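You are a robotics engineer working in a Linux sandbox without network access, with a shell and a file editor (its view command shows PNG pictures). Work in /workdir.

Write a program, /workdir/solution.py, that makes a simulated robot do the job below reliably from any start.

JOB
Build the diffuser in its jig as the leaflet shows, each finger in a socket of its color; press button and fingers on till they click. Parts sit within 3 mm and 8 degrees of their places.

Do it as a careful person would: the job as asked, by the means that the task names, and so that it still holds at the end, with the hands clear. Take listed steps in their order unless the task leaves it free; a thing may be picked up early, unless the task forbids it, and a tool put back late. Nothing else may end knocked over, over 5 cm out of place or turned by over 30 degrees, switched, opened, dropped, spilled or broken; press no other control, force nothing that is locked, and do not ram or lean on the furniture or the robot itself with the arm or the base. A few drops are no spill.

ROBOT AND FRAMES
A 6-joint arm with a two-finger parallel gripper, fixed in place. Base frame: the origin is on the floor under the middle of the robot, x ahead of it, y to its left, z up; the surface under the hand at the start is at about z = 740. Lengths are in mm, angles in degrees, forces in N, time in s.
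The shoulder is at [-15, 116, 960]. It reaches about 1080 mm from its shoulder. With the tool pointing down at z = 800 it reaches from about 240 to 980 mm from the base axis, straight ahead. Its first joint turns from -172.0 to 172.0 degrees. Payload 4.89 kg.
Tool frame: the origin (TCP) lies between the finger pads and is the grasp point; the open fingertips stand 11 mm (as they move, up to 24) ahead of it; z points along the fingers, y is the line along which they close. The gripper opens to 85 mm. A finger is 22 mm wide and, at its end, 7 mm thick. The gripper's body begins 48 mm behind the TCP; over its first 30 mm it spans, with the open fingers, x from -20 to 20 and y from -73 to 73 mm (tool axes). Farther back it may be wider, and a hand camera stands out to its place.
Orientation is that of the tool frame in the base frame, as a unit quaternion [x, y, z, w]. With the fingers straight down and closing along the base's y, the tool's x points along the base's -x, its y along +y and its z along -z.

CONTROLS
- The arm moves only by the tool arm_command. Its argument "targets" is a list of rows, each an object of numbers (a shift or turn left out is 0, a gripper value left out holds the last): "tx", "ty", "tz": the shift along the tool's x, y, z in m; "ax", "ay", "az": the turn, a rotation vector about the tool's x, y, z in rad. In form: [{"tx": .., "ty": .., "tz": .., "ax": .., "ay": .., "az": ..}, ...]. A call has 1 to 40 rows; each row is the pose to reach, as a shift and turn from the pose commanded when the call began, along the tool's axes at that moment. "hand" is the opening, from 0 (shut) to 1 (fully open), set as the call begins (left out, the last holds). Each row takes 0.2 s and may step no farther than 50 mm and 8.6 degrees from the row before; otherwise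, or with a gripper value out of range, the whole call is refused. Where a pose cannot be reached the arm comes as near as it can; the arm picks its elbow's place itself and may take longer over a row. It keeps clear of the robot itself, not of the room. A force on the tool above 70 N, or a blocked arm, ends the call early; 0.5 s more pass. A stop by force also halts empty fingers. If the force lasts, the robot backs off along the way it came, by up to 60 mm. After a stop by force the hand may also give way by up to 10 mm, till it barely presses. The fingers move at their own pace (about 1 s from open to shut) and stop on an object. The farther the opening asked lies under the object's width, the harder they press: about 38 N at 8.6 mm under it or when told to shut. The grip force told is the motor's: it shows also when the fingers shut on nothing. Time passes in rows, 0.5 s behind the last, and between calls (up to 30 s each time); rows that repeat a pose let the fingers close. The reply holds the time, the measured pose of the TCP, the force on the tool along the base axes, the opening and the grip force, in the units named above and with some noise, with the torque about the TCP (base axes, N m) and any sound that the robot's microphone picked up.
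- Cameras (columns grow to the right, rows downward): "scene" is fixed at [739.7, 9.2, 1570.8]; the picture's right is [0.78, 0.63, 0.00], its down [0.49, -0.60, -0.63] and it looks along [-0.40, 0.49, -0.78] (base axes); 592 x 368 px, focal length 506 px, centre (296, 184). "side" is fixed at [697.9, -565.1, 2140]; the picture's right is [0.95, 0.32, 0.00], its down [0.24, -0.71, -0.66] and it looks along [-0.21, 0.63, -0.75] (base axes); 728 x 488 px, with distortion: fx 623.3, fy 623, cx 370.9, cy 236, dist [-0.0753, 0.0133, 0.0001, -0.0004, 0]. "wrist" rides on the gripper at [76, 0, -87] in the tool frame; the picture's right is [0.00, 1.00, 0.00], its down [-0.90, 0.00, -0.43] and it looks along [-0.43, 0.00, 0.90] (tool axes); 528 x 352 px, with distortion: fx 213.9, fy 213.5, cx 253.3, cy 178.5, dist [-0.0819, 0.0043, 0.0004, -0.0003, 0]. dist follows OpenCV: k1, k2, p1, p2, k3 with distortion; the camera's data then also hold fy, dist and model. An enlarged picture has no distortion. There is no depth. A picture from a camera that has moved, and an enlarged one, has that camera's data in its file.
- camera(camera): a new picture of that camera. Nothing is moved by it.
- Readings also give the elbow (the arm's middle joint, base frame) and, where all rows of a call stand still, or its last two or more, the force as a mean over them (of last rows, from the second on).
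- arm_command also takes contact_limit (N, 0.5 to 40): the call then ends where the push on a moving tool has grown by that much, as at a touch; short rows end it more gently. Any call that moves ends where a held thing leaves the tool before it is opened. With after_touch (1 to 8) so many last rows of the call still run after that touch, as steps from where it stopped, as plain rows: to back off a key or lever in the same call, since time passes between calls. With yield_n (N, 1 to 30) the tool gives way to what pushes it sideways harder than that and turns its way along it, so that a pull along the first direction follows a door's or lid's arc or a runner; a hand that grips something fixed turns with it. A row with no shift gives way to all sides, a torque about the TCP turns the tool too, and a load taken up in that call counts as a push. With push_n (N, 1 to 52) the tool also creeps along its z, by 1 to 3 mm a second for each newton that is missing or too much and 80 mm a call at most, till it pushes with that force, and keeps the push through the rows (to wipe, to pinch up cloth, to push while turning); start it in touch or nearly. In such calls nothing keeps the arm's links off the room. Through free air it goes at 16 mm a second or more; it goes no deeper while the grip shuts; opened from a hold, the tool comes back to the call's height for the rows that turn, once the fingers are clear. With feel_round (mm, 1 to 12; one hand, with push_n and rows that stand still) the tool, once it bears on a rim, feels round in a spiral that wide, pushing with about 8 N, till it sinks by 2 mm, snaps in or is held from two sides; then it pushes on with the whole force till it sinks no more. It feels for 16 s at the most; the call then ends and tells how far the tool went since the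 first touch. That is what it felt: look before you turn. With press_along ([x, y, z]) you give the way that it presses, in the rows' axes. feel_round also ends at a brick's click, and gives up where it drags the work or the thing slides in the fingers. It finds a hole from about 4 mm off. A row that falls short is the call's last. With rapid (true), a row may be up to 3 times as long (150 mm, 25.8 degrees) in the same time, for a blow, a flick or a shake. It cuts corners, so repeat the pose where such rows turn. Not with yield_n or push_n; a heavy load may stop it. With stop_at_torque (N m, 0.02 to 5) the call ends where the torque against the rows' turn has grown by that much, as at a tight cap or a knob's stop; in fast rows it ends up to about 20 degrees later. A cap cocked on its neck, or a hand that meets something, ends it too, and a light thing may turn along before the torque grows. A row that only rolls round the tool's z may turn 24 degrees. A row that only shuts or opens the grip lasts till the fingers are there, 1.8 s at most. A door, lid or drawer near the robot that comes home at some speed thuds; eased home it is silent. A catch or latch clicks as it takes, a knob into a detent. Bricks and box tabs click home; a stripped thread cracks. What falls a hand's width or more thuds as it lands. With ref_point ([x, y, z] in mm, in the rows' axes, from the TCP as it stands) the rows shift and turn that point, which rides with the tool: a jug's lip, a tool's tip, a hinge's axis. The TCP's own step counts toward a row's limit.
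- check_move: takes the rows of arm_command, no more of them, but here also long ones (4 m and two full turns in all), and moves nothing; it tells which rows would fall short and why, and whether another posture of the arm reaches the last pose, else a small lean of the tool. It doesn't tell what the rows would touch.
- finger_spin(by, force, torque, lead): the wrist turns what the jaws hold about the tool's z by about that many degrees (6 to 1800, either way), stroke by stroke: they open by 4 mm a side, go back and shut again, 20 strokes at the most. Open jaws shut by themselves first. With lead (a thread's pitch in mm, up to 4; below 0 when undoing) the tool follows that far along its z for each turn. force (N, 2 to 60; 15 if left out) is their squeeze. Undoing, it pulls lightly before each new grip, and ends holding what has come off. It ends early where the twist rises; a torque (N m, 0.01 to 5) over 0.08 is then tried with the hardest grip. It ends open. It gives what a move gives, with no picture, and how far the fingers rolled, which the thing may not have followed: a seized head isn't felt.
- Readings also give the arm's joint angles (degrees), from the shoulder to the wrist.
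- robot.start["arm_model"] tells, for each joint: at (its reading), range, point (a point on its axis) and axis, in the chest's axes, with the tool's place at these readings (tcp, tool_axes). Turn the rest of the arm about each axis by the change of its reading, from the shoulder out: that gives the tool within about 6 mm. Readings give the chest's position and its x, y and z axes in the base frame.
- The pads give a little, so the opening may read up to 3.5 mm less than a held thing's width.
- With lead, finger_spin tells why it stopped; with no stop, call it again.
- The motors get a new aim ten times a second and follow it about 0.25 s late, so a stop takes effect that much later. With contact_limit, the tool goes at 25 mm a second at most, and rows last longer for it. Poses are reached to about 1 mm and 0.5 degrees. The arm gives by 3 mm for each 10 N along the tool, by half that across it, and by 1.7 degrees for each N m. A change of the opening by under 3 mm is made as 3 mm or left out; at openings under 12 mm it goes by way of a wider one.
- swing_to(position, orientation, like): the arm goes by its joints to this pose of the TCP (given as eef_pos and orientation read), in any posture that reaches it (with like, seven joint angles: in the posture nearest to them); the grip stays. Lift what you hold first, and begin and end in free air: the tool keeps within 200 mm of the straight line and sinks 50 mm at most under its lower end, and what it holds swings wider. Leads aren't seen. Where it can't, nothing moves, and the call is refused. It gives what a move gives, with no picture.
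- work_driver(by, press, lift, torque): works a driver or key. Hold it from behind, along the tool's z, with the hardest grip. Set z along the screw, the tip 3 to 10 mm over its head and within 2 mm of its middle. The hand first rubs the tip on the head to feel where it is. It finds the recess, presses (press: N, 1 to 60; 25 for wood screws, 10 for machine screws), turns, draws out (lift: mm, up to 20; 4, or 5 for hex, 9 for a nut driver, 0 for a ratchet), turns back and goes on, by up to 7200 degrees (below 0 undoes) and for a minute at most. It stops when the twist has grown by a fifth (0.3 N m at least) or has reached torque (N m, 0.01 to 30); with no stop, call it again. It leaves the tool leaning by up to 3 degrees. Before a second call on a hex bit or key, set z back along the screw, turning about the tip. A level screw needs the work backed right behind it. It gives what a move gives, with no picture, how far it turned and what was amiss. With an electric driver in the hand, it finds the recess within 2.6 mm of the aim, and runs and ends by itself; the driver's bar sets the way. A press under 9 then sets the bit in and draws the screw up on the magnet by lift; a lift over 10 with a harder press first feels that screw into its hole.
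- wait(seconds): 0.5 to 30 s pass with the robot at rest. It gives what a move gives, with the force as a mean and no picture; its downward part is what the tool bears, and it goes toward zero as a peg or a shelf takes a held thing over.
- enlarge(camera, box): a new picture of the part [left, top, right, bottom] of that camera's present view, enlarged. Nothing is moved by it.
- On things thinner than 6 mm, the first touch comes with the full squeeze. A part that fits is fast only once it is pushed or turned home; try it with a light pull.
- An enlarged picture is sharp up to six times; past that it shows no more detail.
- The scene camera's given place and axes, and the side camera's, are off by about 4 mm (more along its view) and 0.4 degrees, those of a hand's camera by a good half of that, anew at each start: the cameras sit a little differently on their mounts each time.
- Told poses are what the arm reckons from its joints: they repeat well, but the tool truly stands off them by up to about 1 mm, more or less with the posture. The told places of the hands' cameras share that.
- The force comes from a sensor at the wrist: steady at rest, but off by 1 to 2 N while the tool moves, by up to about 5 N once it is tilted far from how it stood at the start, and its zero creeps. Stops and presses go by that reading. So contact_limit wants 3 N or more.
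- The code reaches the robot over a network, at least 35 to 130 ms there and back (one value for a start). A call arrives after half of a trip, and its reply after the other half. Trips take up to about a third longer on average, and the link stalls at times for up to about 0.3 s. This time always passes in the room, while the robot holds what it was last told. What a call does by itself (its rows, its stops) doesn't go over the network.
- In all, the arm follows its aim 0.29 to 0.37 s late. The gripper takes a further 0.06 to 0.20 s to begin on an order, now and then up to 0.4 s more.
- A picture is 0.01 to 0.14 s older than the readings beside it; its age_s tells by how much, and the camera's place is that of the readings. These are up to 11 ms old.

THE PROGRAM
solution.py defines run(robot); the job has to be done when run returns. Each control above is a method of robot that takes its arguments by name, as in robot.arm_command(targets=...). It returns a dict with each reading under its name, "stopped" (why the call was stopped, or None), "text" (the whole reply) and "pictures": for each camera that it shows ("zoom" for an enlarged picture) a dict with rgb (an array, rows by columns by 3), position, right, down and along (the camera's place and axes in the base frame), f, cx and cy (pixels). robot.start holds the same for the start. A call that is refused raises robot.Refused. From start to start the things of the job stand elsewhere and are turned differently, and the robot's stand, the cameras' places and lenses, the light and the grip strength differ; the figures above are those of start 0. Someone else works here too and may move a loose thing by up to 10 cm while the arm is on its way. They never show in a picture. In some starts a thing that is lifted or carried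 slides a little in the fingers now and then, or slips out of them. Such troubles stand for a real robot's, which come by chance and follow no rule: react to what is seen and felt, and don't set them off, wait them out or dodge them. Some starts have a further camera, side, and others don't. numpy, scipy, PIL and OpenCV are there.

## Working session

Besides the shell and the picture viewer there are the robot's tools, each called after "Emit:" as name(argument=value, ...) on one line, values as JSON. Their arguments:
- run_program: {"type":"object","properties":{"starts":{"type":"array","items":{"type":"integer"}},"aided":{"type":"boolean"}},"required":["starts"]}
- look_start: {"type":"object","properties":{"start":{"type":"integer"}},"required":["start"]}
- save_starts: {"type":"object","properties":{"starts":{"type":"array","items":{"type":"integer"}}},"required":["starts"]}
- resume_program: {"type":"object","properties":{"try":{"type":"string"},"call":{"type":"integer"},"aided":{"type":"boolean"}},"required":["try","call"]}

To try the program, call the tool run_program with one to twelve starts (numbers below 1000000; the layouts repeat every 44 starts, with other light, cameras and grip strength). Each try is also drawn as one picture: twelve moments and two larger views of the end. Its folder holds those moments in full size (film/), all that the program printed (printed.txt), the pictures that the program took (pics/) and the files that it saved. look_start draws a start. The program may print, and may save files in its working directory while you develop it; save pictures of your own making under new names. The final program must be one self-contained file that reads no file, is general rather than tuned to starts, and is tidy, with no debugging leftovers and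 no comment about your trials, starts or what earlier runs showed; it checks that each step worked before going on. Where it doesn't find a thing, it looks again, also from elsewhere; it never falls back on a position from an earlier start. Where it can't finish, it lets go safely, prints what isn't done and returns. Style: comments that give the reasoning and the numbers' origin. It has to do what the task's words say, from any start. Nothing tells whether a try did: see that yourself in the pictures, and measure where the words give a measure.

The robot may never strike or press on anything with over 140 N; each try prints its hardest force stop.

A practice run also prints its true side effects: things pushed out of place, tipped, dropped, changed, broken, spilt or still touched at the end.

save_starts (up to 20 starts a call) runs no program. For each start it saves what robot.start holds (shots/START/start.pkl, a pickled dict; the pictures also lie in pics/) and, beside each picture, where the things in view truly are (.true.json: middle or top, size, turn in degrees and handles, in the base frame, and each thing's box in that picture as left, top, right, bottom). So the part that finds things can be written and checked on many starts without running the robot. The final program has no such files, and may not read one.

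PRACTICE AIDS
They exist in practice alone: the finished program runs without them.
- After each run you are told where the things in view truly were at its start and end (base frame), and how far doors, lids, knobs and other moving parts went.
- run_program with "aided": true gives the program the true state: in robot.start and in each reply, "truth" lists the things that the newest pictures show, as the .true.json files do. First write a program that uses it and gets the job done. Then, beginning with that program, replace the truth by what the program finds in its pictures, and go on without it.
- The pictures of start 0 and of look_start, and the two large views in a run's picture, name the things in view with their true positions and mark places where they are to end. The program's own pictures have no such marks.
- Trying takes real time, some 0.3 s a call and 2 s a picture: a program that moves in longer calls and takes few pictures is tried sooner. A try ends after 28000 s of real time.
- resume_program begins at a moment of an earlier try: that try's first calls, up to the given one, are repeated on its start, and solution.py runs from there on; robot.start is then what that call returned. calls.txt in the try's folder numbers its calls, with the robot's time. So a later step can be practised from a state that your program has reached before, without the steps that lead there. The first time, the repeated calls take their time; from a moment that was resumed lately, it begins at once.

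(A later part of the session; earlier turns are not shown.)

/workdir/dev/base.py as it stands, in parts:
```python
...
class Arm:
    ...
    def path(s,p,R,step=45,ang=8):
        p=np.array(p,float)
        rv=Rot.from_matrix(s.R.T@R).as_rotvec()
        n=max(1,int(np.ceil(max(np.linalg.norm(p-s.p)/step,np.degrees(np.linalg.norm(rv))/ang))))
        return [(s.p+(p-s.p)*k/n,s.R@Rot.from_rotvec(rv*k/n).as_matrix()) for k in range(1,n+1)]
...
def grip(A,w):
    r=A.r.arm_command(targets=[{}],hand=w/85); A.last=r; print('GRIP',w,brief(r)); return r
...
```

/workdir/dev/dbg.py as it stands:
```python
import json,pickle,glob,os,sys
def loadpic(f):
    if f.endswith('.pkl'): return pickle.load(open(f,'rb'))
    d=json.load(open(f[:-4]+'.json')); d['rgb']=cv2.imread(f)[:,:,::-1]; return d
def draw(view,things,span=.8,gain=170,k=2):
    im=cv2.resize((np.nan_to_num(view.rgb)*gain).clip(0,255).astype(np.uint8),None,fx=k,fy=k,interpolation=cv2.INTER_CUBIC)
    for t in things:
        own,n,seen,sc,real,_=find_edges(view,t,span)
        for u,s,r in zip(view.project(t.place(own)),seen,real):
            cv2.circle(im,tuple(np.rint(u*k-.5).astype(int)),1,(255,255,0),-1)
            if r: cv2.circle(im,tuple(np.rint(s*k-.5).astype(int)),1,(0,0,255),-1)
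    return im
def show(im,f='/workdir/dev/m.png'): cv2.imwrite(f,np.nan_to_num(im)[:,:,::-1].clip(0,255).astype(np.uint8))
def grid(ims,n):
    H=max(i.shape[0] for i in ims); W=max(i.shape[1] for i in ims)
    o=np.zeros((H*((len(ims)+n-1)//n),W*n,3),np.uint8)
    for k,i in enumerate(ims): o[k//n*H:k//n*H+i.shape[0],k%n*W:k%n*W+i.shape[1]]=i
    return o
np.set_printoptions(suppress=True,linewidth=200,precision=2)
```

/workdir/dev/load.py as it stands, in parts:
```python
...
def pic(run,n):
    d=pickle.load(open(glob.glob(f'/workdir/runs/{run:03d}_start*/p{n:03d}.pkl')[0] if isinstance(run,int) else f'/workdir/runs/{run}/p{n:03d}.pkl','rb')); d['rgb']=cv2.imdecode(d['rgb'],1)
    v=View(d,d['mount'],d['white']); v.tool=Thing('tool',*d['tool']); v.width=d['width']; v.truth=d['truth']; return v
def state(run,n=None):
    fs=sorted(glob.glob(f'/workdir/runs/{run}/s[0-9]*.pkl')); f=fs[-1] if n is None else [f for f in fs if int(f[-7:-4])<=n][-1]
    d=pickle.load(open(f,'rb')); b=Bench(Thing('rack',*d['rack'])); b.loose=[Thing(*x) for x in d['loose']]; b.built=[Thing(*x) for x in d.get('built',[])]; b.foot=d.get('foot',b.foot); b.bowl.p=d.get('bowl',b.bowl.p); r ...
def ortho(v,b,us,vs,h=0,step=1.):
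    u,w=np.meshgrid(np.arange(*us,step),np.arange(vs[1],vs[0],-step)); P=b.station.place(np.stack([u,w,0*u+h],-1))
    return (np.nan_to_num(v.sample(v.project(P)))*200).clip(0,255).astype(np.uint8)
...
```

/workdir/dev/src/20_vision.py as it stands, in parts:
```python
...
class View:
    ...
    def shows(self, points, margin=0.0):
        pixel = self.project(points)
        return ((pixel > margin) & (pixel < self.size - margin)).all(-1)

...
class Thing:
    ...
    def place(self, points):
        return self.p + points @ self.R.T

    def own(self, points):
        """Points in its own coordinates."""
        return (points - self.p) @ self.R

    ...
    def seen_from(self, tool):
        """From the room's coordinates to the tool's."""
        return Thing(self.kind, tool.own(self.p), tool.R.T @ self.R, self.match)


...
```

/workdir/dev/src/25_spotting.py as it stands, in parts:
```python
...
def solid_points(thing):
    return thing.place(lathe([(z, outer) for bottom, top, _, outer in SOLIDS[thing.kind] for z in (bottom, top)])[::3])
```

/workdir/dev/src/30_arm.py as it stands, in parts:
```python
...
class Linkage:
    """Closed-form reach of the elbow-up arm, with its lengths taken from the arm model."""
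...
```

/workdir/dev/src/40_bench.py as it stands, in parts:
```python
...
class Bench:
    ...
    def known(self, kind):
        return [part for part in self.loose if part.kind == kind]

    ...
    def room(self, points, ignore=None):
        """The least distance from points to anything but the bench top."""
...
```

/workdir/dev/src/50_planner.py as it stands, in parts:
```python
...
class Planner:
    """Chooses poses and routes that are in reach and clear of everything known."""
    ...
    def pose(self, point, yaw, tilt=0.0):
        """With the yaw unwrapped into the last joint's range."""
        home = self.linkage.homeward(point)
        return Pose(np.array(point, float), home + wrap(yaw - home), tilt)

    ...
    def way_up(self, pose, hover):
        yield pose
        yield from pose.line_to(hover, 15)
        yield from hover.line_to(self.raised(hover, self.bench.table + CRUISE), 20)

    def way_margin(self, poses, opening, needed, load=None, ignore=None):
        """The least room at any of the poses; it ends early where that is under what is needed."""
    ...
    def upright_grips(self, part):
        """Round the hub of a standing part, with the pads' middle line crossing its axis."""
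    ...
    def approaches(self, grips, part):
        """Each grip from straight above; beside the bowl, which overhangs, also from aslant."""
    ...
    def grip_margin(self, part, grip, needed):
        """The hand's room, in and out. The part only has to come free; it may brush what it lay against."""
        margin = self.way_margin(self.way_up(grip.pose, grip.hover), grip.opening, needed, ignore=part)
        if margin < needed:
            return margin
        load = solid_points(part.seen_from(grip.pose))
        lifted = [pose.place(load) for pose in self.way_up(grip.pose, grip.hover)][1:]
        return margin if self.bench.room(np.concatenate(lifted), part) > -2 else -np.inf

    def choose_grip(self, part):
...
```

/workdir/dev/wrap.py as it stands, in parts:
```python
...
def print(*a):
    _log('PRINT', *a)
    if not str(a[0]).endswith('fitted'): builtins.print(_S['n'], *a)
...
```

Emit:
run_program(starts=[44,49,52,57,62,63], aided=true)

```text
start 44: the program ran to its end; ended at 654 s after 396 calls; force stops 0; side effects: none; picture: runs/015_start44/film.png
truly, at the start (base frame, mm): air baffle middle [319.0, 487.0, 752.0], turned -5.0 degrees; face plate middle [372.0, 697.0, 751.0], turned -56.0 degrees; center button middle [214.0, 464.0, 749.0], turned 72.0 degrees; long finger middle [660.0, 427.0, 747.0], turned 38.0 degrees; long finger middle [560.0, 633.0, 747.0], turned 38.0 degrees; long finger middle [575.0, 535.0, 747.0], turned -103.0 degrees; short finger middle [652.0, 538.0, 747.0], turned 92.0 degrees; short finger middle [311.0, 600.0, 747.0], turned 137.0 degrees; short finger middle [392.0, 390.0, 747.0], turned 75.0 degrees; lamp lens middle [179.0, 652.0, 753.0], turned -45.0 degrees; medium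 roller middle [229.0, 703.0, 771.0], turned -45.0 degrees; heat dial middle [135.0, 695.0, 748.0], turned -5.0 degrees; small roller middle [91.0, 739.0, 771.0], turned -45.0 degrees; small roller middle [186.0, 746.0, 771.0], turned -45.0 degrees; diffuser bowl middle [456.0, 555.0, 796.0], turned -45.0 degrees; large roller middle [280.0, 753.0, 771.0], turned -45.0 degrees
truly, at the end (base frame, mm): air baffle middle [457.0, 555.0, 809.0], turned -13.0 degrees; face plate middle [456.0, 555.0, 830.0], turned -44.0 degrees; center button middle [457.0, 555.0, 850.0], turned 56.0 degrees; long finger middle [428.0, 526.0, 842.0], turned -49.0 degrees; long finger middle [495.0, 545.0, 842.0], turned 95.0 degrees; long finger middle [446.0, 593.0, 842.0], turned -161.0 degrees; short finger middle [484.0, 583.0, 836.0], turned 15.0 degrees; short finger middle [467.0, 516.0, 836.0], turned 104.0 degrees; short finger middle [418.0, 565.0, 836.0], turned -20.0 degrees; diffuser bowl middle [457.0, 555.0, 796.0], turned -45.0 degrees; red gift box lid flap middle [450.0, 222.0, 741.0], turned to -0.0 degrees (shut 90.0, open 0.0); lamp lens middle [179.0, 652.0, 753.0], turned -45.0 degrees; medium roller middle [229.0, 703.0, 771.0], turned -45.0 degrees; red gift box lid middle [510.0, 162.0, 741.0], turned to -0.0 degrees (shut 90.0, open 0.0); red gift box right lid wing middle [584.0, 240.0, 741.0], turned to 0.0 degrees (shut 90.0, open 0.0); red gift box left lid wing middle [432.0, 87.0, 741.0], turned to 0.0 degrees (shut 90.0, open 0.0)
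truly, parts that move: red gift box right lid wing turns from 90 (shut) to 0 (open) degrees: 0 at the start, 0 to 0 on the way, 0 at the end; red gift box lid flap turns from 90 (shut) to 0 (open) degrees: -0 at the start, -0 to -0 on the way, -0 at the end; red gift box right back ear turns from 90 (shut) to 0 (open) degrees: 0 at the start, 0 to 0 on the way, 0 at the end; red gift box lid turns from 90 (shut) to 0 (open) degrees: -0 at the start, -0 to -0 on the way, -0 at the end; red gift box back wall turns from 90 (shut) to 0 (open) degrees: -0 at the start, -0 to -0 on the way, -0 at the end; red gift box left lid wing turns from 90 (shut) to 0 (open) degrees: 0 at the start, 0 to 0 on the way, 0 at the end

start 49: the program ran to its end; ended at 644 s after 388 calls; force stops 0; side effects: none; picture: runs/015_start49/film.png
truly, at the start (base frame, mm): air baffle middle [268.0, 533.0, 752.0], turned -170.0 degrees; face plate middle [358.0, 838.0, 751.0], turned -48.0 degrees; center button middle [266.0, 777.0, 749.0], turned -34.0 degrees; long finger middle [394.0, 399.0, 747.0], turned -80.0 degrees; long finger middle [325.0, 467.0, 747.0], turned -74.0 degrees; long finger middle [312.0, 629.0, 747.0], turned 88.0 degrees; short finger middle [479.0, 762.0, 747.0], turned 19.0 degrees; short finger middle [591.0, 451.0, 747.0], turned 118.0 degrees; short finger middle [537.0, 673.0, 747.0], turned -12.0 degrees; red gift box back wall middle [538.0, 204.0, 741.0], turned to -0.0 degrees (shut 90.0, open 0.0); red gift box right back ear middle [625.0, 287.0, 741.0], turned to 0.0 degrees (shut 90.0, open 0.0); red gift box right lid wing middle [549.0, 346.0, 741.0], turned to 0.0 degrees (shut 90.0, open 0.0); red gift box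 lid middle [475.0, 268.0, 741.0], turned to -0.0 degrees (shut 90.0, open 0.0); red gift box middle [606.0, 137.0, 741.0], turned 45.0 degrees; folding brush middle [660.0, 377.0, 750.0], turned -42.0 degrees; red gift box right side middle [691.0, 222.0, 741.0], turned to -0.0 degrees (shut 90.0, open 0.0)
truly, at the end (base frame, mm): air baffle middle [421.0, 661.0, 809.0], turned 172.0 degrees; face plate middle [421.0, 661.0, 830.0], turned -44.0 degrees; center button middle [421.0, 661.0, 850.0], turned -91.0 degrees; long finger middle [393.0, 632.0, 842.0], turned 28.0 degrees; long finger middle [460.0, 652.0, 842.0], turned 128.0 degrees; long finger middle [410.0, 700.0, 842.0], turned 104.0 degrees; short finger middle [382.0, 671.0, 836.0], turned 5.0 degrees; short finger middle [432.0, 623.0, 836.0], turned 4.0 degrees; short finger middle [449.0, 690.0, 836.0], turned 94.0 degrees; diffuser bowl middle [421.0, 661.0, 796.0], turned -44.0 degrees; red gift box lid flap middle [414.0, 328.0, 741.0], turned to -0.0 degrees (shut 90.0, open 0.0); lamp lens middle [143.0, 758.0, 753.0], turned -45.0 degrees; medium roller middle [194.0, 809.0, 771.0], turned -45.0 degrees; red gift box lid middle [475.0, 268.0, 741.0], turned to -0.0 degrees (shut 90.0, open 0.0); red gift box right lid wing middle [549.0, 346.0, 741.0], turned to 0.0 degrees (shut 90.0, open 0.0); red gift box left lid wing middle [396.0, 193.0, 741.0], turned to 0.0 degrees (shut 90.0, open 0.0)
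truly, parts that move: red gift box back wall turns from 90 (shut) to 0 (open) degrees: -0 at the start, -0 to -0 on the way, -0 at the end; red gift box right back ear turns from 90 (shut) to 0 (open) degrees: 0 at the start, 0 to 0 on the way, 0 at the end; red gift box right lid wing turns from 90 (shut) to 0 (open) degrees: 0 at the start, 0 to 0 on the way, 0 at the end; red gift box lid turns from 90 (shut) to 0 (open) degrees: -0 at the start, -0 to -0 on the way, -0 at the end; red gift box right side turns from 90 (shut) to 0 (open) degrees: -0 at the start, -0 to -0 on the way, -0 at the end; red gift box lid flap turns from 90 (shut) to 0 (open) degrees: -0 at the start, -0 to -0 on the way, -0 at the end; red gift box left lid wing turns from 90 (shut) to 0 (open) degrees: 0 at the start, 0 to 0 on the way, 0 at the end

start 52: the program ran to its end; ended at 147 s after 77 calls; force stops 0; side effects: none; picture: runs/015_start52/film.png
truly, at the start (base frame, mm): air baffle middle [378.0, 513.0, 752.0], turned 51.0 degrees; face plate middle [488.0, 740.0, 751.0], turned -40.0 degrees; center button middle [745.0, 435.0, 749.0], turned 159.0 degrees; long finger middle [564.0, 673.0, 747.0], turned 70.0 degrees; long finger middle [675.0, 586.0, 747.0], turned -148.0 degrees; long finger middle [398.0, 368.0, 747.0], turned -141.0 degrees; short finger middle [374.0, 242.0, 747.0], turned 178.0 degrees; short finger middle [465.0, 367.0, 747.0], turned 137.0 degrees; short finger middle [445.0, 608.0, 747.0], turned 143.0 degrees; lamp lens middle [249.0, 652.0, 753.0], turned -45.0 degrees; heat dial middle [205.0, 695.0, 748.0], turned -5.0 degrees; medium roller middle [300.0, 703.0, 771.0], turned -45.0 degrees; small roller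 middle [162.0, 739.0, 771.0], turned -45.0 degrees; small roller middle [256.0, 746.0, 771.0], turned -45.0 degrees
truly, at the end (base frame, mm): air baffle middle [526.0, 555.0, 809.0], turned 42.0 degrees; face plate middle [488.0, 740.0, 751.0], turned -40.0 degrees; center button middle [745.0, 435.0, 749.0], turned 159.0 degrees; long finger middle [564.0, 673.0, 747.0], turned 70.0 degrees; long finger middle [675.0, 586.0, 747.0], turned -148.0 degrees; long finger middle [398.0, 368.0, 747.0], turned -141.0 degrees; short finger middle [374.0, 242.0, 747.0], turned 178.0 degrees; short finger middle [465.0, 367.0, 747.0], turned 137.0 degrees; short finger middle [445.0, 608.0, 747.0], turned 143.0 degrees; diffuser bowl middle [527.0, 555.0, 796.0], turned -45.0 degrees; red gift box right lid wing middle [497.0, 227.0, 741.0], turned to 0.0 degrees (shut 90.0, open 0.0); red gift box lid flap middle [376.0, 167.0, 741.0], turned to 0.0 degrees (shut 90.0, open 0.0); lamp lens middle [249.0, 652.0, 753.0], turned -45.0 degrees; red gift box lid middle [452.0, 129.0, 741.0], turned to -0.0 degrees (shut 90.0, open 0.0); medium roller middle [300.0, 703.0, 771.0], turned -45.0 degrees; red gift box right back ear middle [588.0, 195.0, 741.0], turned to 0.0 degrees (shut 90.0, open 0.0)
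truly, parts that move: red gift box right back ear turns from 90 (shut) to 0 (open) degrees: 0 at the start, 0 to 0 on the way, 0 at the end; red gift box right lid wing turns from 90 (shut) to 0 (open) degrees: 0 at the start, 0 to 0 on the way, 0 at the end; red gift box right side turns from 90 (shut) to 0 (open) degrees: -0 at the start, -0 to -0 on the way, -0 at the end; red gift box right front ear turns from 90 (shut) to 0 (open) degrees: -0 at the start, -0 to -0 on the way, -0 at the end; red gift box lid turns from 90 (shut) to 0 (open) degrees: -0 at the start, -0 to -0 on the way, -0 at the end; red gift box back wall turns from 90 (shut) to 0 (open) degrees: -0 at the start, -0 to -0 on the way, -0 at the end; red gift box lid flap turns from 90 (shut) to 0 (open) degrees: 0 at the start, 0 to 0 on the way, 0 at the end
49 trying again: there is no room to take the face plate
52 trying again: there is no room to take the face plate
55 trying again: there is no room to take the face plate
58 trying again: there is no room to take the face plate
61 trying again: there is no room to take the face plate
64 trying again: there is no room to take the face plate
67 trying again: there is no room to take the face plate
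70 trying again: there is no room to take the face plate
73 trying again: there is no room to take the face plate
76 trying again: there is no room to take the face plate
76 Stopped: a step failed ten times. Not fitted: face plate, centre button, long finger, long finger, long finger, short finger, short finger, short finger.

start 57: the program ran to its end; ended at 647 s after 372 calls; force stops 0; side effects: none; picture: runs/015_start57/film.png
truly, at the start (base frame, mm): air baffle middle [334.0, 524.0, 752.0], turned -125.0 degrees; face plate middle [456.0, 713.0, 751.0], turned -54.0 degrees; center button middle [516.0, 431.0, 749.0], turned -75.0 degrees; long finger middle [404.0, 602.0, 747.0], turned -123.0 degrees; long finger middle [440.0, 543.0, 747.0], turned 178.0 degrees; long finger middle [753.0, 416.0, 747.0], turned 150.0 degrees; short finger middle [601.0, 495.0, 747.0], turned 128.0 degrees; short finger middle [644.0, 540.0, 747.0], turned 8.0 degrees; short finger middle [416.0, 457.0, 747.0], turned 139.0 degrees; diffuser bowl middle [562.0, 590.0, 796.0], turned -45.0 degrees; lamp lens middle [285.0, 687.0, 753.0], turned -45.0 degrees; medium roller middle [336.0, 738.0, 771.0], turned -45.0 degrees; large roller middle [386.0, 789.0, 771.0], turned -45.0 degrees; heat dial middle [241.0, 731.0, 748.0], turned -5.0 degrees; small roller middle [292.0, 782.0, 771.0], turned -45.0 degrees; red gift box lid flap middle [556.0, 257.0, 741.0], turned to -0.0 degrees (shut 90.0, open 0.0)
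truly, at the end (base frame, mm): air baffle middle [562.0, 590.0, 809.0], turned -138.0 degrees; face plate middle [562.0, 590.0, 830.0], turned -44.0 degrees; center button middle [562.0, 590.0, 850.0], turned -70.0 degrees; long finger middle [551.0, 629.0, 842.0], turned 58.0 degrees; long finger middle [601.0, 580.0, 842.0], turned -123.0 degrees; long finger middle [535.0, 561.0, 842.0], turned -18.0 degrees; short finger middle [590.0, 619.0, 836.0], turned -54.0 degrees; short finger middle [524.0, 600.0, 836.0], turned 42.0 degrees; short finger middle [573.0, 552.0, 836.0], turned -111.0 degrees; diffuser bowl middle [562.0, 590.0, 796.0], turned -46.0 degrees; red gift box lid flap middle [556.0, 257.0, 741.0], turned to -0.0 degrees (shut 90.0, open 0.0); lamp lens middle [285.0, 687.0, 753.0], turned -45.0 degrees; medium roller middle [336.0, 738.0, 771.0], turned -45.0 degrees; red gift box lid middle [616.0, 197.0, 741.0], turned to -0.0 degrees (shut 90.0, open 0.0); red gift box right lid wing middle [690.0, 276.0, 741.0], turned to 0.0 degrees (shut 90.0, open 0.0); red gift box left lid wing middle [538.0, 123.0, 741.0], turned to 0.0 degrees (shut 90.0, open 0.0)
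truly, parts that move: red gift box lid flap turns from 90 (shut) to 0 (open) degrees: -0 at the start, -0 to -0 on the way, -0 at the end; red gift box right lid wing turns from 90 (shut) to 0 (open) degrees: 0 at the start, 0 to 0 on the way, 0 at the end; red gift box right back ear turns from 90 (shut) to 0 (open) degrees: 0 at the start, 0 to 0 on the way, 0 at the end; red gift box lid turns from 90 (shut) to 0 (open) degrees: -0 at the start, -0 to -0 on the way, -0 at the end; red gift box back wall turns from 90 (shut) to 0 (open) degrees: -0 at the start, -0 to -0 on the way, -0 at the end; red gift box left lid wing turns from 90 (shut) to 0 (open) degrees: 0 at the start, 0 to 0 on the way, 0 at the end; red gift box right side turns from 90 (shut) to 0 (open) degrees: -0 at the start, -0 to -0 on the way, -0 at the end

start 62: the program ran to its end; ended at 671 s after 395 calls; force stops 0; side effects: none; picture: runs/015_start62/film.png
truly, at the start (base frame, mm): air baffle middle [237.0, 436.0, 752.0], turned -107.0 degrees; face plate middle [356.0, 673.0, 751.0], turned -25.0 degrees; center button middle [435.0, 742.0, 749.0], turned -142.0 degrees; long finger middle [488.0, 453.0, 747.0], turned -36.0 degrees; long finger middle [446.0, 414.0, 747.0], turned -88.0 degrees; long finger middle [379.0, 359.0, 747.0], turned -52.0 degrees; short finger middle [614.0, 377.0, 747.0], turned 19.0 degrees; short finger middle [221.0, 535.0, 747.0], turned -128.0 degrees; short finger middle [613.0, 503.0, 747.0], turned 82.0 degrees; red gift box left lid wing middle [432.0, 87.0, 741.0], turned to 0.0 degrees (shut 90.0, open 0.0); red gift box lid middle [510.0, 162.0, 741.0], turned to -0.0 degrees (shut 90.0, open 0.0); red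 gift box back wall middle [574.0, 98.0, 741.0], turned to -0.0 degrees (shut 90.0, open 0.0); red gift box left back ear middle [491.0, 11.0, 741.0], turned to 0.0 degrees (shut 90.0, open 0.0); red gift box lid flap middle [450.0, 222.0, 741.0], turned to -0.0 degrees (shut 90.0, open 0.0); red gift box middle [641.0, 31.0, 741.0], turned 45.0 degrees; red gift box left side middle [556.0, -54.0, 741.0], turned to -0.0 degrees (shut 90.0, open 0.0)
truly, at the end (base frame, mm): air baffle middle [456.0, 555.0, 809.0], turned -118.0 degrees; face plate middle [456.0, 555.0, 830.0], turned -44.0 degrees; center button middle [456.0, 555.0, 850.0], turned -149.0 degrees; long finger middle [445.0, 593.0, 842.0], turned 160.0 degrees; long finger middle [495.0, 545.0, 842.0], turned -65.0 degrees; long finger middle [428.0, 526.0, 842.0], turned 161.0 degrees; short finger middle [417.0, 565.0, 836.0], turned -144.0 degrees; short finger middle [467.0, 516.0, 836.0], turned 127.0 degrees; short finger middle [484.0, 583.0, 836.0], turned 6.0 degrees; diffuser bowl middle [456.0, 554.0, 796.0], turned -44.0 degrees; red gift box lid flap middle [450.0, 222.0, 741.0], turned to -0.0 degrees (shut 90.0, open 0.0); lamp lens middle [179.0, 652.0, 753.0], turned -45.0 degrees; medium roller middle [229.0, 703.0, 771.0], turned -45.0 degrees; red gift box lid middle [510.0, 162.0, 741.0], turned to -0.0 degrees (shut 90.0, open 0.0); red gift box right lid wing middle [584.0, 240.0, 741.0], turned to 0.0 degrees (shut 90.0, open 0.0); red gift box left lid wing middle [432.0, 87.0, 741.0], turned to 0.0 degrees (shut 90.0, open 0.0)
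truly, parts that move: red gift box left lid wing turns from 90 (shut) to 0 (open) degrees: 0 at the start, 0 to 0 on the way, 0 at the end; red gift box lid turns from 90 (shut) to 0 (open) degrees: -0 at the start, -0 to -0 on the way, -0 at the end; red gift box back wall turns from 90 (shut) to 0 (open) degrees: -0 at the start, -0 to -0 on the way, -0 at the end; red gift box left back ear turns from 90 (shut) to 0 (open) degrees: 0 at the start, 0 to 0 on the way, 0 at the end; red gift box lid flap turns from 90 (shut) to 0 (open) degrees: -0 at the start, -0 to -0 on the way, -0 at the end; red gift box left side turns from 90 (shut) to 0 (open) degrees: -0 at the start, -0 to -0 on the way, -0 at the end; red gift box right lid wing turns from 90 (shut) to 0 (open) degrees: 0 at the start, 0 to 0 on the way, 0 at the end; red gift box right back ear turns from 90 (shut) to 0 (open) degrees: 0 at the start, 0 to 0 on the way, 0 at the end

start 63: the program ran to its end; ended at 711 s after 417 calls; force stops 0; side effects: none; picture: runs/015_start63/film.png
truly, at the start (base frame, mm): air baffle middle [299.0, 648.0, 752.0], turned 50.0 degrees; face plate middle [202.0, 404.0, 751.0], turned 14.0 degrees; center button middle [422.0, 693.0, 749.0], turned 37.0 degrees; long finger middle [418.0, 327.0, 747.0], turned 156.0 degrees; long finger middle [597.0, 410.0, 747.0], turned 23.0 degrees; long finger middle [420.0, 458.0, 747.0], turned 21.0 degrees; short finger middle [352.0, 357.0, 747.0], turned -143.0 degrees; short finger middle [376.0, 684.0, 747.0], turned 111.0 degrees; short finger middle [263.0, 705.0, 747.0], turned -78.0 degrees; small roller middle [20.0, 739.0, 771.0], turned -45.0 degrees; lamp lens middle [108.0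, 652.0, 753.0], turned -45.0 degrees; heat dial middle [64.0, 695.0, 748.0], turned -5.0 degrees; medium roller middle [159.0, 703.0, 771.0], turned -45.0 degrees; small roller middle [115.0, 746.0, 771.0], turned -45.0 degrees; medium roller middle [71.0, 790.0, 771.0], turned -45.0 degrees; pin tub middle [-46.0, 792.0, 757.0], turned -45.0 degrees
truly, at the end (base frame, mm): air baffle middle [385.0, 555.0, 809.0], turned 11.0 degrees; face plate middle [385.0, 555.0, 830.0], turned -45.0 degrees; center button middle [386.0, 555.0, 850.0], turned 36.0 degrees; long finger middle [424.0, 545.0, 842.0], turned -52.0 degrees; long finger middle [357.0, 527.0, 842.0], turned -70.0 degrees; long finger middle [375.0, 594.0, 842.0], turned -63.0 degrees; short finger middle [347.0, 565.0, 836.0], turned -23.0 degrees; short finger middle [414.0, 583.0, 836.0], turned 30.0 degrees; short finger middle [396.0, 516.0, 836.0], turned 137.0 degrees; diffuser bowl middle [386.0, 555.0, 796.0], turned -44.0 degrees; red gift box lid flap middle [379.0, 222.0, 741.0], turned to -0.0 degrees (shut 90.0, open 0.0); lamp lens middle [108.0, 652.0, 753.0], turned -45.0 degrees; medium roller middle [159.0, 703.0, 771.0], turned -45.0 degrees; red gift box lid middle [439.0, 162.0, 741.0], turned to -0.0 degrees (shut 90.0, open 0.0); red gift box right lid wing middle [514.0, 240.0, 741.0], turned to 0.0 degrees (shut 90.0, open 0.0); heat dial middle [64.0, 695.0, 748.0], turned -5.0 degrees
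truly, parts that move: red gift box right lid wing turns from 90 (shut) to 0 (open) degrees: 0 at the start, 0 to 0 on the way, 0 at the end; red gift box lid flap turns from 90 (shut) to 0 (open) degrees: -0 at the start, -0 to -0 on the way, -0 at the end; red gift box lid turns from 90 (shut) to 0 (open) degrees: -0 at the start, -0 to -0 on the way, -0 at the end; red gift box right back ear turns from 90 (shut) to 0 (open) degrees: 0 at the start, 0 to 0 on the way, 0 at the end; red gift box back wall turns from 90 (shut) to 0 (open) degrees: -0 at the start, -0 to -0 on the way, -0 at the end; red gift box left lid wing turns from 90 (shut) to 0 (open) degrees: 0 at the start, 0 to 0 on the way, 0 at the end
209 trying again: the long finger slipped out of the hand
```

```bash
cd /workdir/dev; cat > t.py <<'EOF'
exec(open('/workdir/dev/load.py').read())
b=state('015_start52'); s=pickle.load(open('/workdir/shots/8/start.pkl','rb')); P=Planner(Linkage(s),b)
p=b.known('plate')[0]; print(b.station.own(p.p),b.foot,b.room(solid_points(p),p),[(x.kind,b.station.own(x.p).round()) for x in b.loose])
for g in list(P.approaches(P.upright_grips(p),p))[::12]:
    load=solid_points(p.seen_from(g.pose)); W=list(P.way_up(g.pose,g.hover))
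    print(round(g.pose.yaw),g.pose.tilt,round(P.way_margin(W,g.opening,-99,ignore=p),1),np.round([b.room(w.place(load),p) for w in W],0))
EOF
python3 t.py; grep -A4 -h "'contact_limit': 5.0} .*stopped" ../runs/015_start44/log.txt | grep -B3 -A1 snap | sed 's/  */ /g' | cut -c1-130 | head -50;  grep -h snap ../runs/015_*/log.txt | grep -o "F \[[^]]*\]" | awk '{print $4}' | tr -d ']' | sort -n | tr '\n' ' '
```

```text
[-158.52  103.54    0.  ] (0.0, 149.0) -10.465442504673163 [('teal', array([ 119., -323.,    7.])), ('button', array([239.,  70.,   0.])), ('pink', array([ 96., 130.,   8.])), ('pink', array([  41., -231.,    8.])), ('teal', array([  96., -177.,    7.])), ('plate', array([-159.,  104.,    0.])), ('pink', array([-42., 111.,   8.])), ('teal', array([-86., -19.,   7.]))]
232 0 23.4 [-10.  -3.   4.  16.  26.  31.  46.  61.  73.]
322 0 21.9 [-10.  -3.   4.  16.  26.  31.  46.  61.  73.]
217 -7 23.3 [-10.  -3.   4.  15.  26.  31.  45.  61.  72.]
127 -7 21.7 [-10.  -3.   4.  15.  26.  31.  45.  61.  72.]
247 7 23.3 [-10.  -3.   4.  15.  26.  31.  45.  61.  72.]
337 7 23.1 [-10.  -3.   4.  15.  26.  31.  45.  61.  72.]
202 -14 20.1 [-10.  -3.   4.  15.  26.  31.  45.  60.  72.]
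112 -14 20.8 [-10.  -3.   4.  16.  27.  32.  45.  62.  76.]
262 14 19.6 [-10.  -3.   4.  16.  28.  30.  39.  52.  65.  73.]
352 14 23.1 [-10.  -3.   4.  15.  26.  31.  45.  60.  72.]
187 -24 6.6 [-10.  -3.   4.  15.  26.  31.  44.  60.  71.]
97 -24 -inf [-10.  -3.   4.  20.  30.  33.  42.  46.  51.  61.]
277 24 -inf [-10.  -3.   4.  20.  30.  33.  42.  46.  51.  61.]
367 24 11.0 [-10.  -3.   4.  15.  26.  31.  44.  60.  71.]
[ 62 99.9] track <bowl [456.48 555.09 740.43] ax[-0. -0. 1.] x-45 m0.91> d [-0. 0.3 0. ] dax [ 0. -0.] true-own [-0.5 -0.1 -0.4] t
[ 62 99.9] track <plate [456.45 555.26 819.74] ax[ 0. -0. 1.] x-135 m1.00> d [-0.4 -0.2 0.3] dax [-0. 0.] true-own [-0.5 -1.3 -0.7
--
[ 75 117.8] . {'contact_limit': 5.0} [455.9, 555.2, 869.5] F [0.5, 0.4, -0.4] w 21.6 41.4 ['heard: snap', 'stopped in row 12']
[ 76 120.8] . {} [455.9, 555.2, 870.0] F [-0.1, 0.1, -0.4] w 21.6 41.8 []
--
[115 181.9] . {'contact_limit': 5.0} [428.0, 526.2, 855.9] F [-0.2, 0.2, 1.4] w 14.0 41.4 ['stopped in row 10']
[116 184.4] . {} [428.1, 526.3, 855.8] F [-0.6, -0.6, 5.4] w 14.0 41.9 []
[117 185.8] . {} [428.1, 526.3, 855.7] F [-2.1, -1.7, 12.0] w 14.0 42.0 []
[118 187.1] . {} [428.6, 526.6, 854.5] F [-2.2, -1.8, 14.5] w 14.0 42.1 ['heard: snap']
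[119 188.3] . {} [428.3, 526.4, 854.6] F [0.2, 0.3, 1.4] w 14.0 41.6 []
--
[160 253.3] . {'contact_limit': 5.0} [495.9, 544.7, 855.8] F [0.4, -0.3, 1.9] w 14.0 42.0 ['stopped in row 11']
[161 256.1] . {} [496.4, 544.7, 855.8] F [0.3, -0.5, 6.5] w 14.0 41.6 []
[162 257.4] . {} [496.2, 544.6, 855.7] F [0.6, -0.2, 10.9] w 14.0 41.8 []
[163 258.6] . {} [496.5, 545.1, 854.0] F [1.1, -0.5, 13.5] w 14.0 41.9 ['heard: snap']
[164 259.9] . {} [495.8, 544.8, 854.9] F [0.5, 0.4, 2.8] w 14.0 42.2 []
--
[213 347.4] . {'contact_limit': 5.0} [446.2, 594.9, 856.3] F [0.1, -0.8, 1.6] w 14.0 41.5 ['stopped in row 10']
[214 350.1] . {} [446.4, 594.7, 856.2] F [-1.4, 0.5, 6.8] w 14.0 40.9 []
[215 351.4] . {} [446.5, 594.9, 856.1] F [-1.4, -1.4, 10.7] w 14.0 41.5 []
[216 352.7] . {} [446.4, 595.1, 855.0] F [-1.3, 0.9, 13.2] w 14.0 42.0 ['heard: snap']
[217 353.9] . {} [446.3, 594.3, 855.2] F [-0.4, -0.3, 0.8] w 14.0 41.7 []
--
[272 445.4] . {} [467.9, 516.9, 856.4] F [-0.7, -1.6, 5.3] w 14.0 41.5 []
[273 446.6] . {} [468.1, 516.8, 856.2] F [-2.1, -2.6, 11.4] w 14.0 41.3 []
[274 447.9] . {} [468.3, 516.8, 856.1] F [-2.7, -2.7, 15.5] w 14.0 42.0 []
[275 449.2] . {} [468.7, 516.7, 854.9] F [0.2, -2.2, 18.6] w 14.0 42.3 ['heard: snap']
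--
--
[329 543.8] . {} [485.5, 585.0, 855.8] F [-1.0, -1.2, 6.8] w 14.0 41.9 []
[330 545.1] . {} [485.5, 585.0, 855.7] F [-2.0, -1.8, 11.1] w 14.0 41.6 []
[331 546.4] . {} [485.5, 585.1, 855.6] F [-2.6, -2.6, 14.9] w 14.0 41.5 []
[332 547.7] . {} [485.9, 585.4, 854.5] F [-3.4, -3.7, 19.8] w 14.0 42.8 ['heard: snap']
--
--
[385 638.0] . {} [417.1, 565.4, 855.8] F [-1.5, -0.5, 4.9] w 14.0 42.4 []
[386 639.3] . {} [417.5, 565.4, 854.9] F [-1.5, -1.0, 9.1] w 14.0 42.0 []
[387 640.6] . {} [417.8, 565.8, 854.5] F [-1.7, -1.7, 13.4] w 14.0 42.0 []
[388 641.9] . {} [417.5, 566.1, 854.7] F [-4.1, -2.4, 18.3] w 14.0 41.4 ['heard: snap']
-1.0 -0.8 -0.4 7.8 8.3 12.3 12.9 13.2 13.5 13.9 14.5 15.8 16.6 16.9 17.0 17.1 17.3 17.6 17.7 17.7 17.7 17.9 17.9 18.0 18.0 18.3 18.5 18.6 18.6 18.7 18.8 18.8 19.3 19.8 20.0 
```

```bash
cd /workdir/dev; python3 - <<'EOF'
def sub(f,a,b,n=1):
    s=open(f).read(); assert s.count(a)>=1,(f,a); open(f,'w').write(s.replace(a,b,n))
sub('src/50_planner.py','''        lifted = [pose.place(load) for pose in self.way_up(grip.pose, grip.hover)][1:]
        return margin if self.bench.room(np.concatenate(lifted), part) > -2 else -np.inf
''','''        at_rest, *lifted = (self.bench.room(pose.place(load), part) for pose in self.way_up(grip.pose, grip.hover))
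        return margin if min(lifted) > min(at_rest, 0) - 2 else -np.inf
''')
EOF
cat > t.py <<'EOF'
exec(open('/workdir/dev/load.py').read())
for d in sorted(glob.glob('../runs/01[45]_start*')):
    run=os.path.basename(d); F=[]
    for f in sorted(glob.glob(d+'/s[0-9]*.pkl')):
        x=tuple(np.round(pickle.load(open(f,'rb'))['foot'],2).tolist())
        if not F or F[-1][1]!=x: F.append((int(f[-7:-4]),x))
    print(run,F)
b=state('015_start52'); ims=[]
for n in (18,20,22,24,26,48):
    try: v=pic('015_start52',n)
    except Exception: continue
    print(n,v.shows(b.station.place(np.array([(-120.0, 220, 0), (120, 220, 0)]))))
    ims.append(ortho(v,b,(-260,260),(20,280)))
show(grid(ims,2))
EOF
python3 t.py
```

```text
014_start2 [(18, (0.0, 149.0)), (22, (0.06, 186.0)), (24, (0.06, 187.0)), (64, (0.06, 185.0))]
014_start3 [(18, (0.0, 149.0)), (22, (0.0, 138.0))]
014_start4 [(18, (0.0, 149.0)), (22, (-0.08, 173.0))]
014_start6 [(18, (0.0, 149.0)), (22, (0.07, 183.0))]
015_start44 [(18, (0.0, 149.0)), (22, (0.09, 185.0))]
015_start49 [(18, (0.0, 149.0)), (22, (0.09, 188.0))]
015_start52 [(18, (0.0, 149.0))]
015_start57 [(18, (0.0, 149.0)), (22, (0.2, 183.0))]
015_start62 [(18, (0.0, 149.0)), (22, (-0.03, 179.0))]
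015_start63 [(18, (0.0, 149.0)), (22, (-0.03, 175.0))]
18 [False False]
20 [False False]
22 [ True False]
24 [False  True]
26 [False False]
48 [False False]
```

View /workdir/dev/m.png

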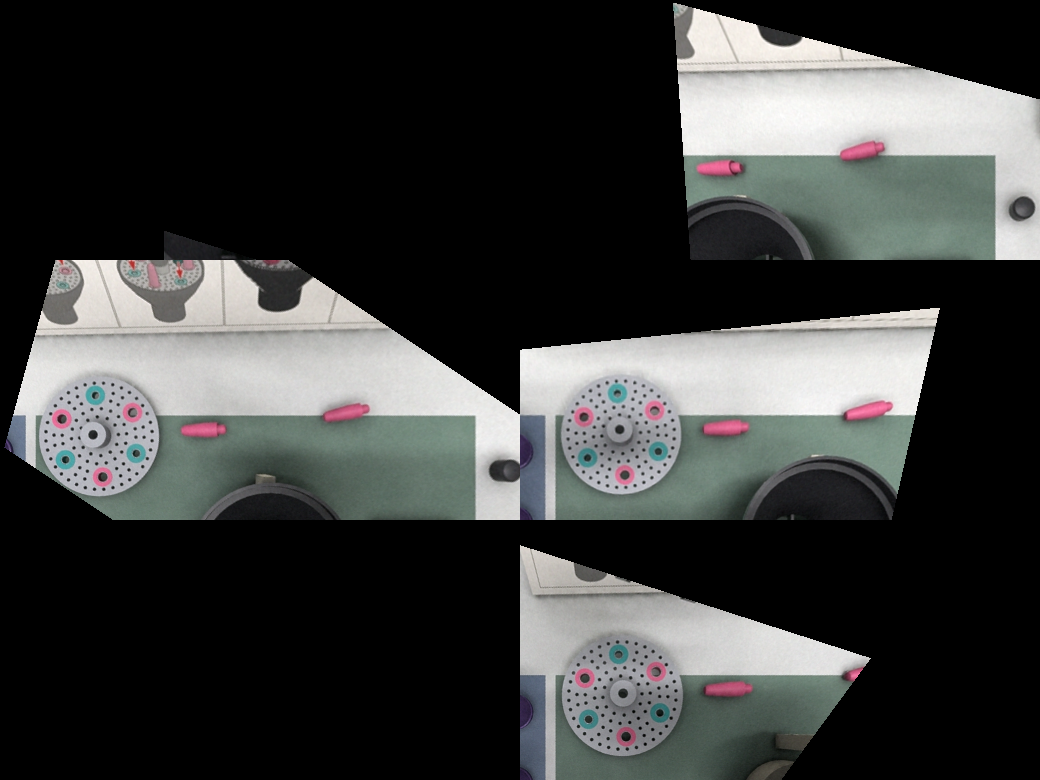

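```bash
cd /workdir/dev; cat > t.py <<'EOF'
exec(open('/workdir/dev/load.py').read())
ims=[]
for run in ('014_start3','015_start57','015_start44','014_start4'):
    b=state(run); v=pic(run,22); im=ortho(v,b,(-260,260),(80,280)).copy()
    cv2.line(im,(110,int(280-np.polyval(b.foot,-150))),(410,int(280-np.polyval(b.foot,150))),(255,0,0),1); ims.append(im)
show(grid(ims,2))
EOF
python3 t.py
```

```text
(no output)
```

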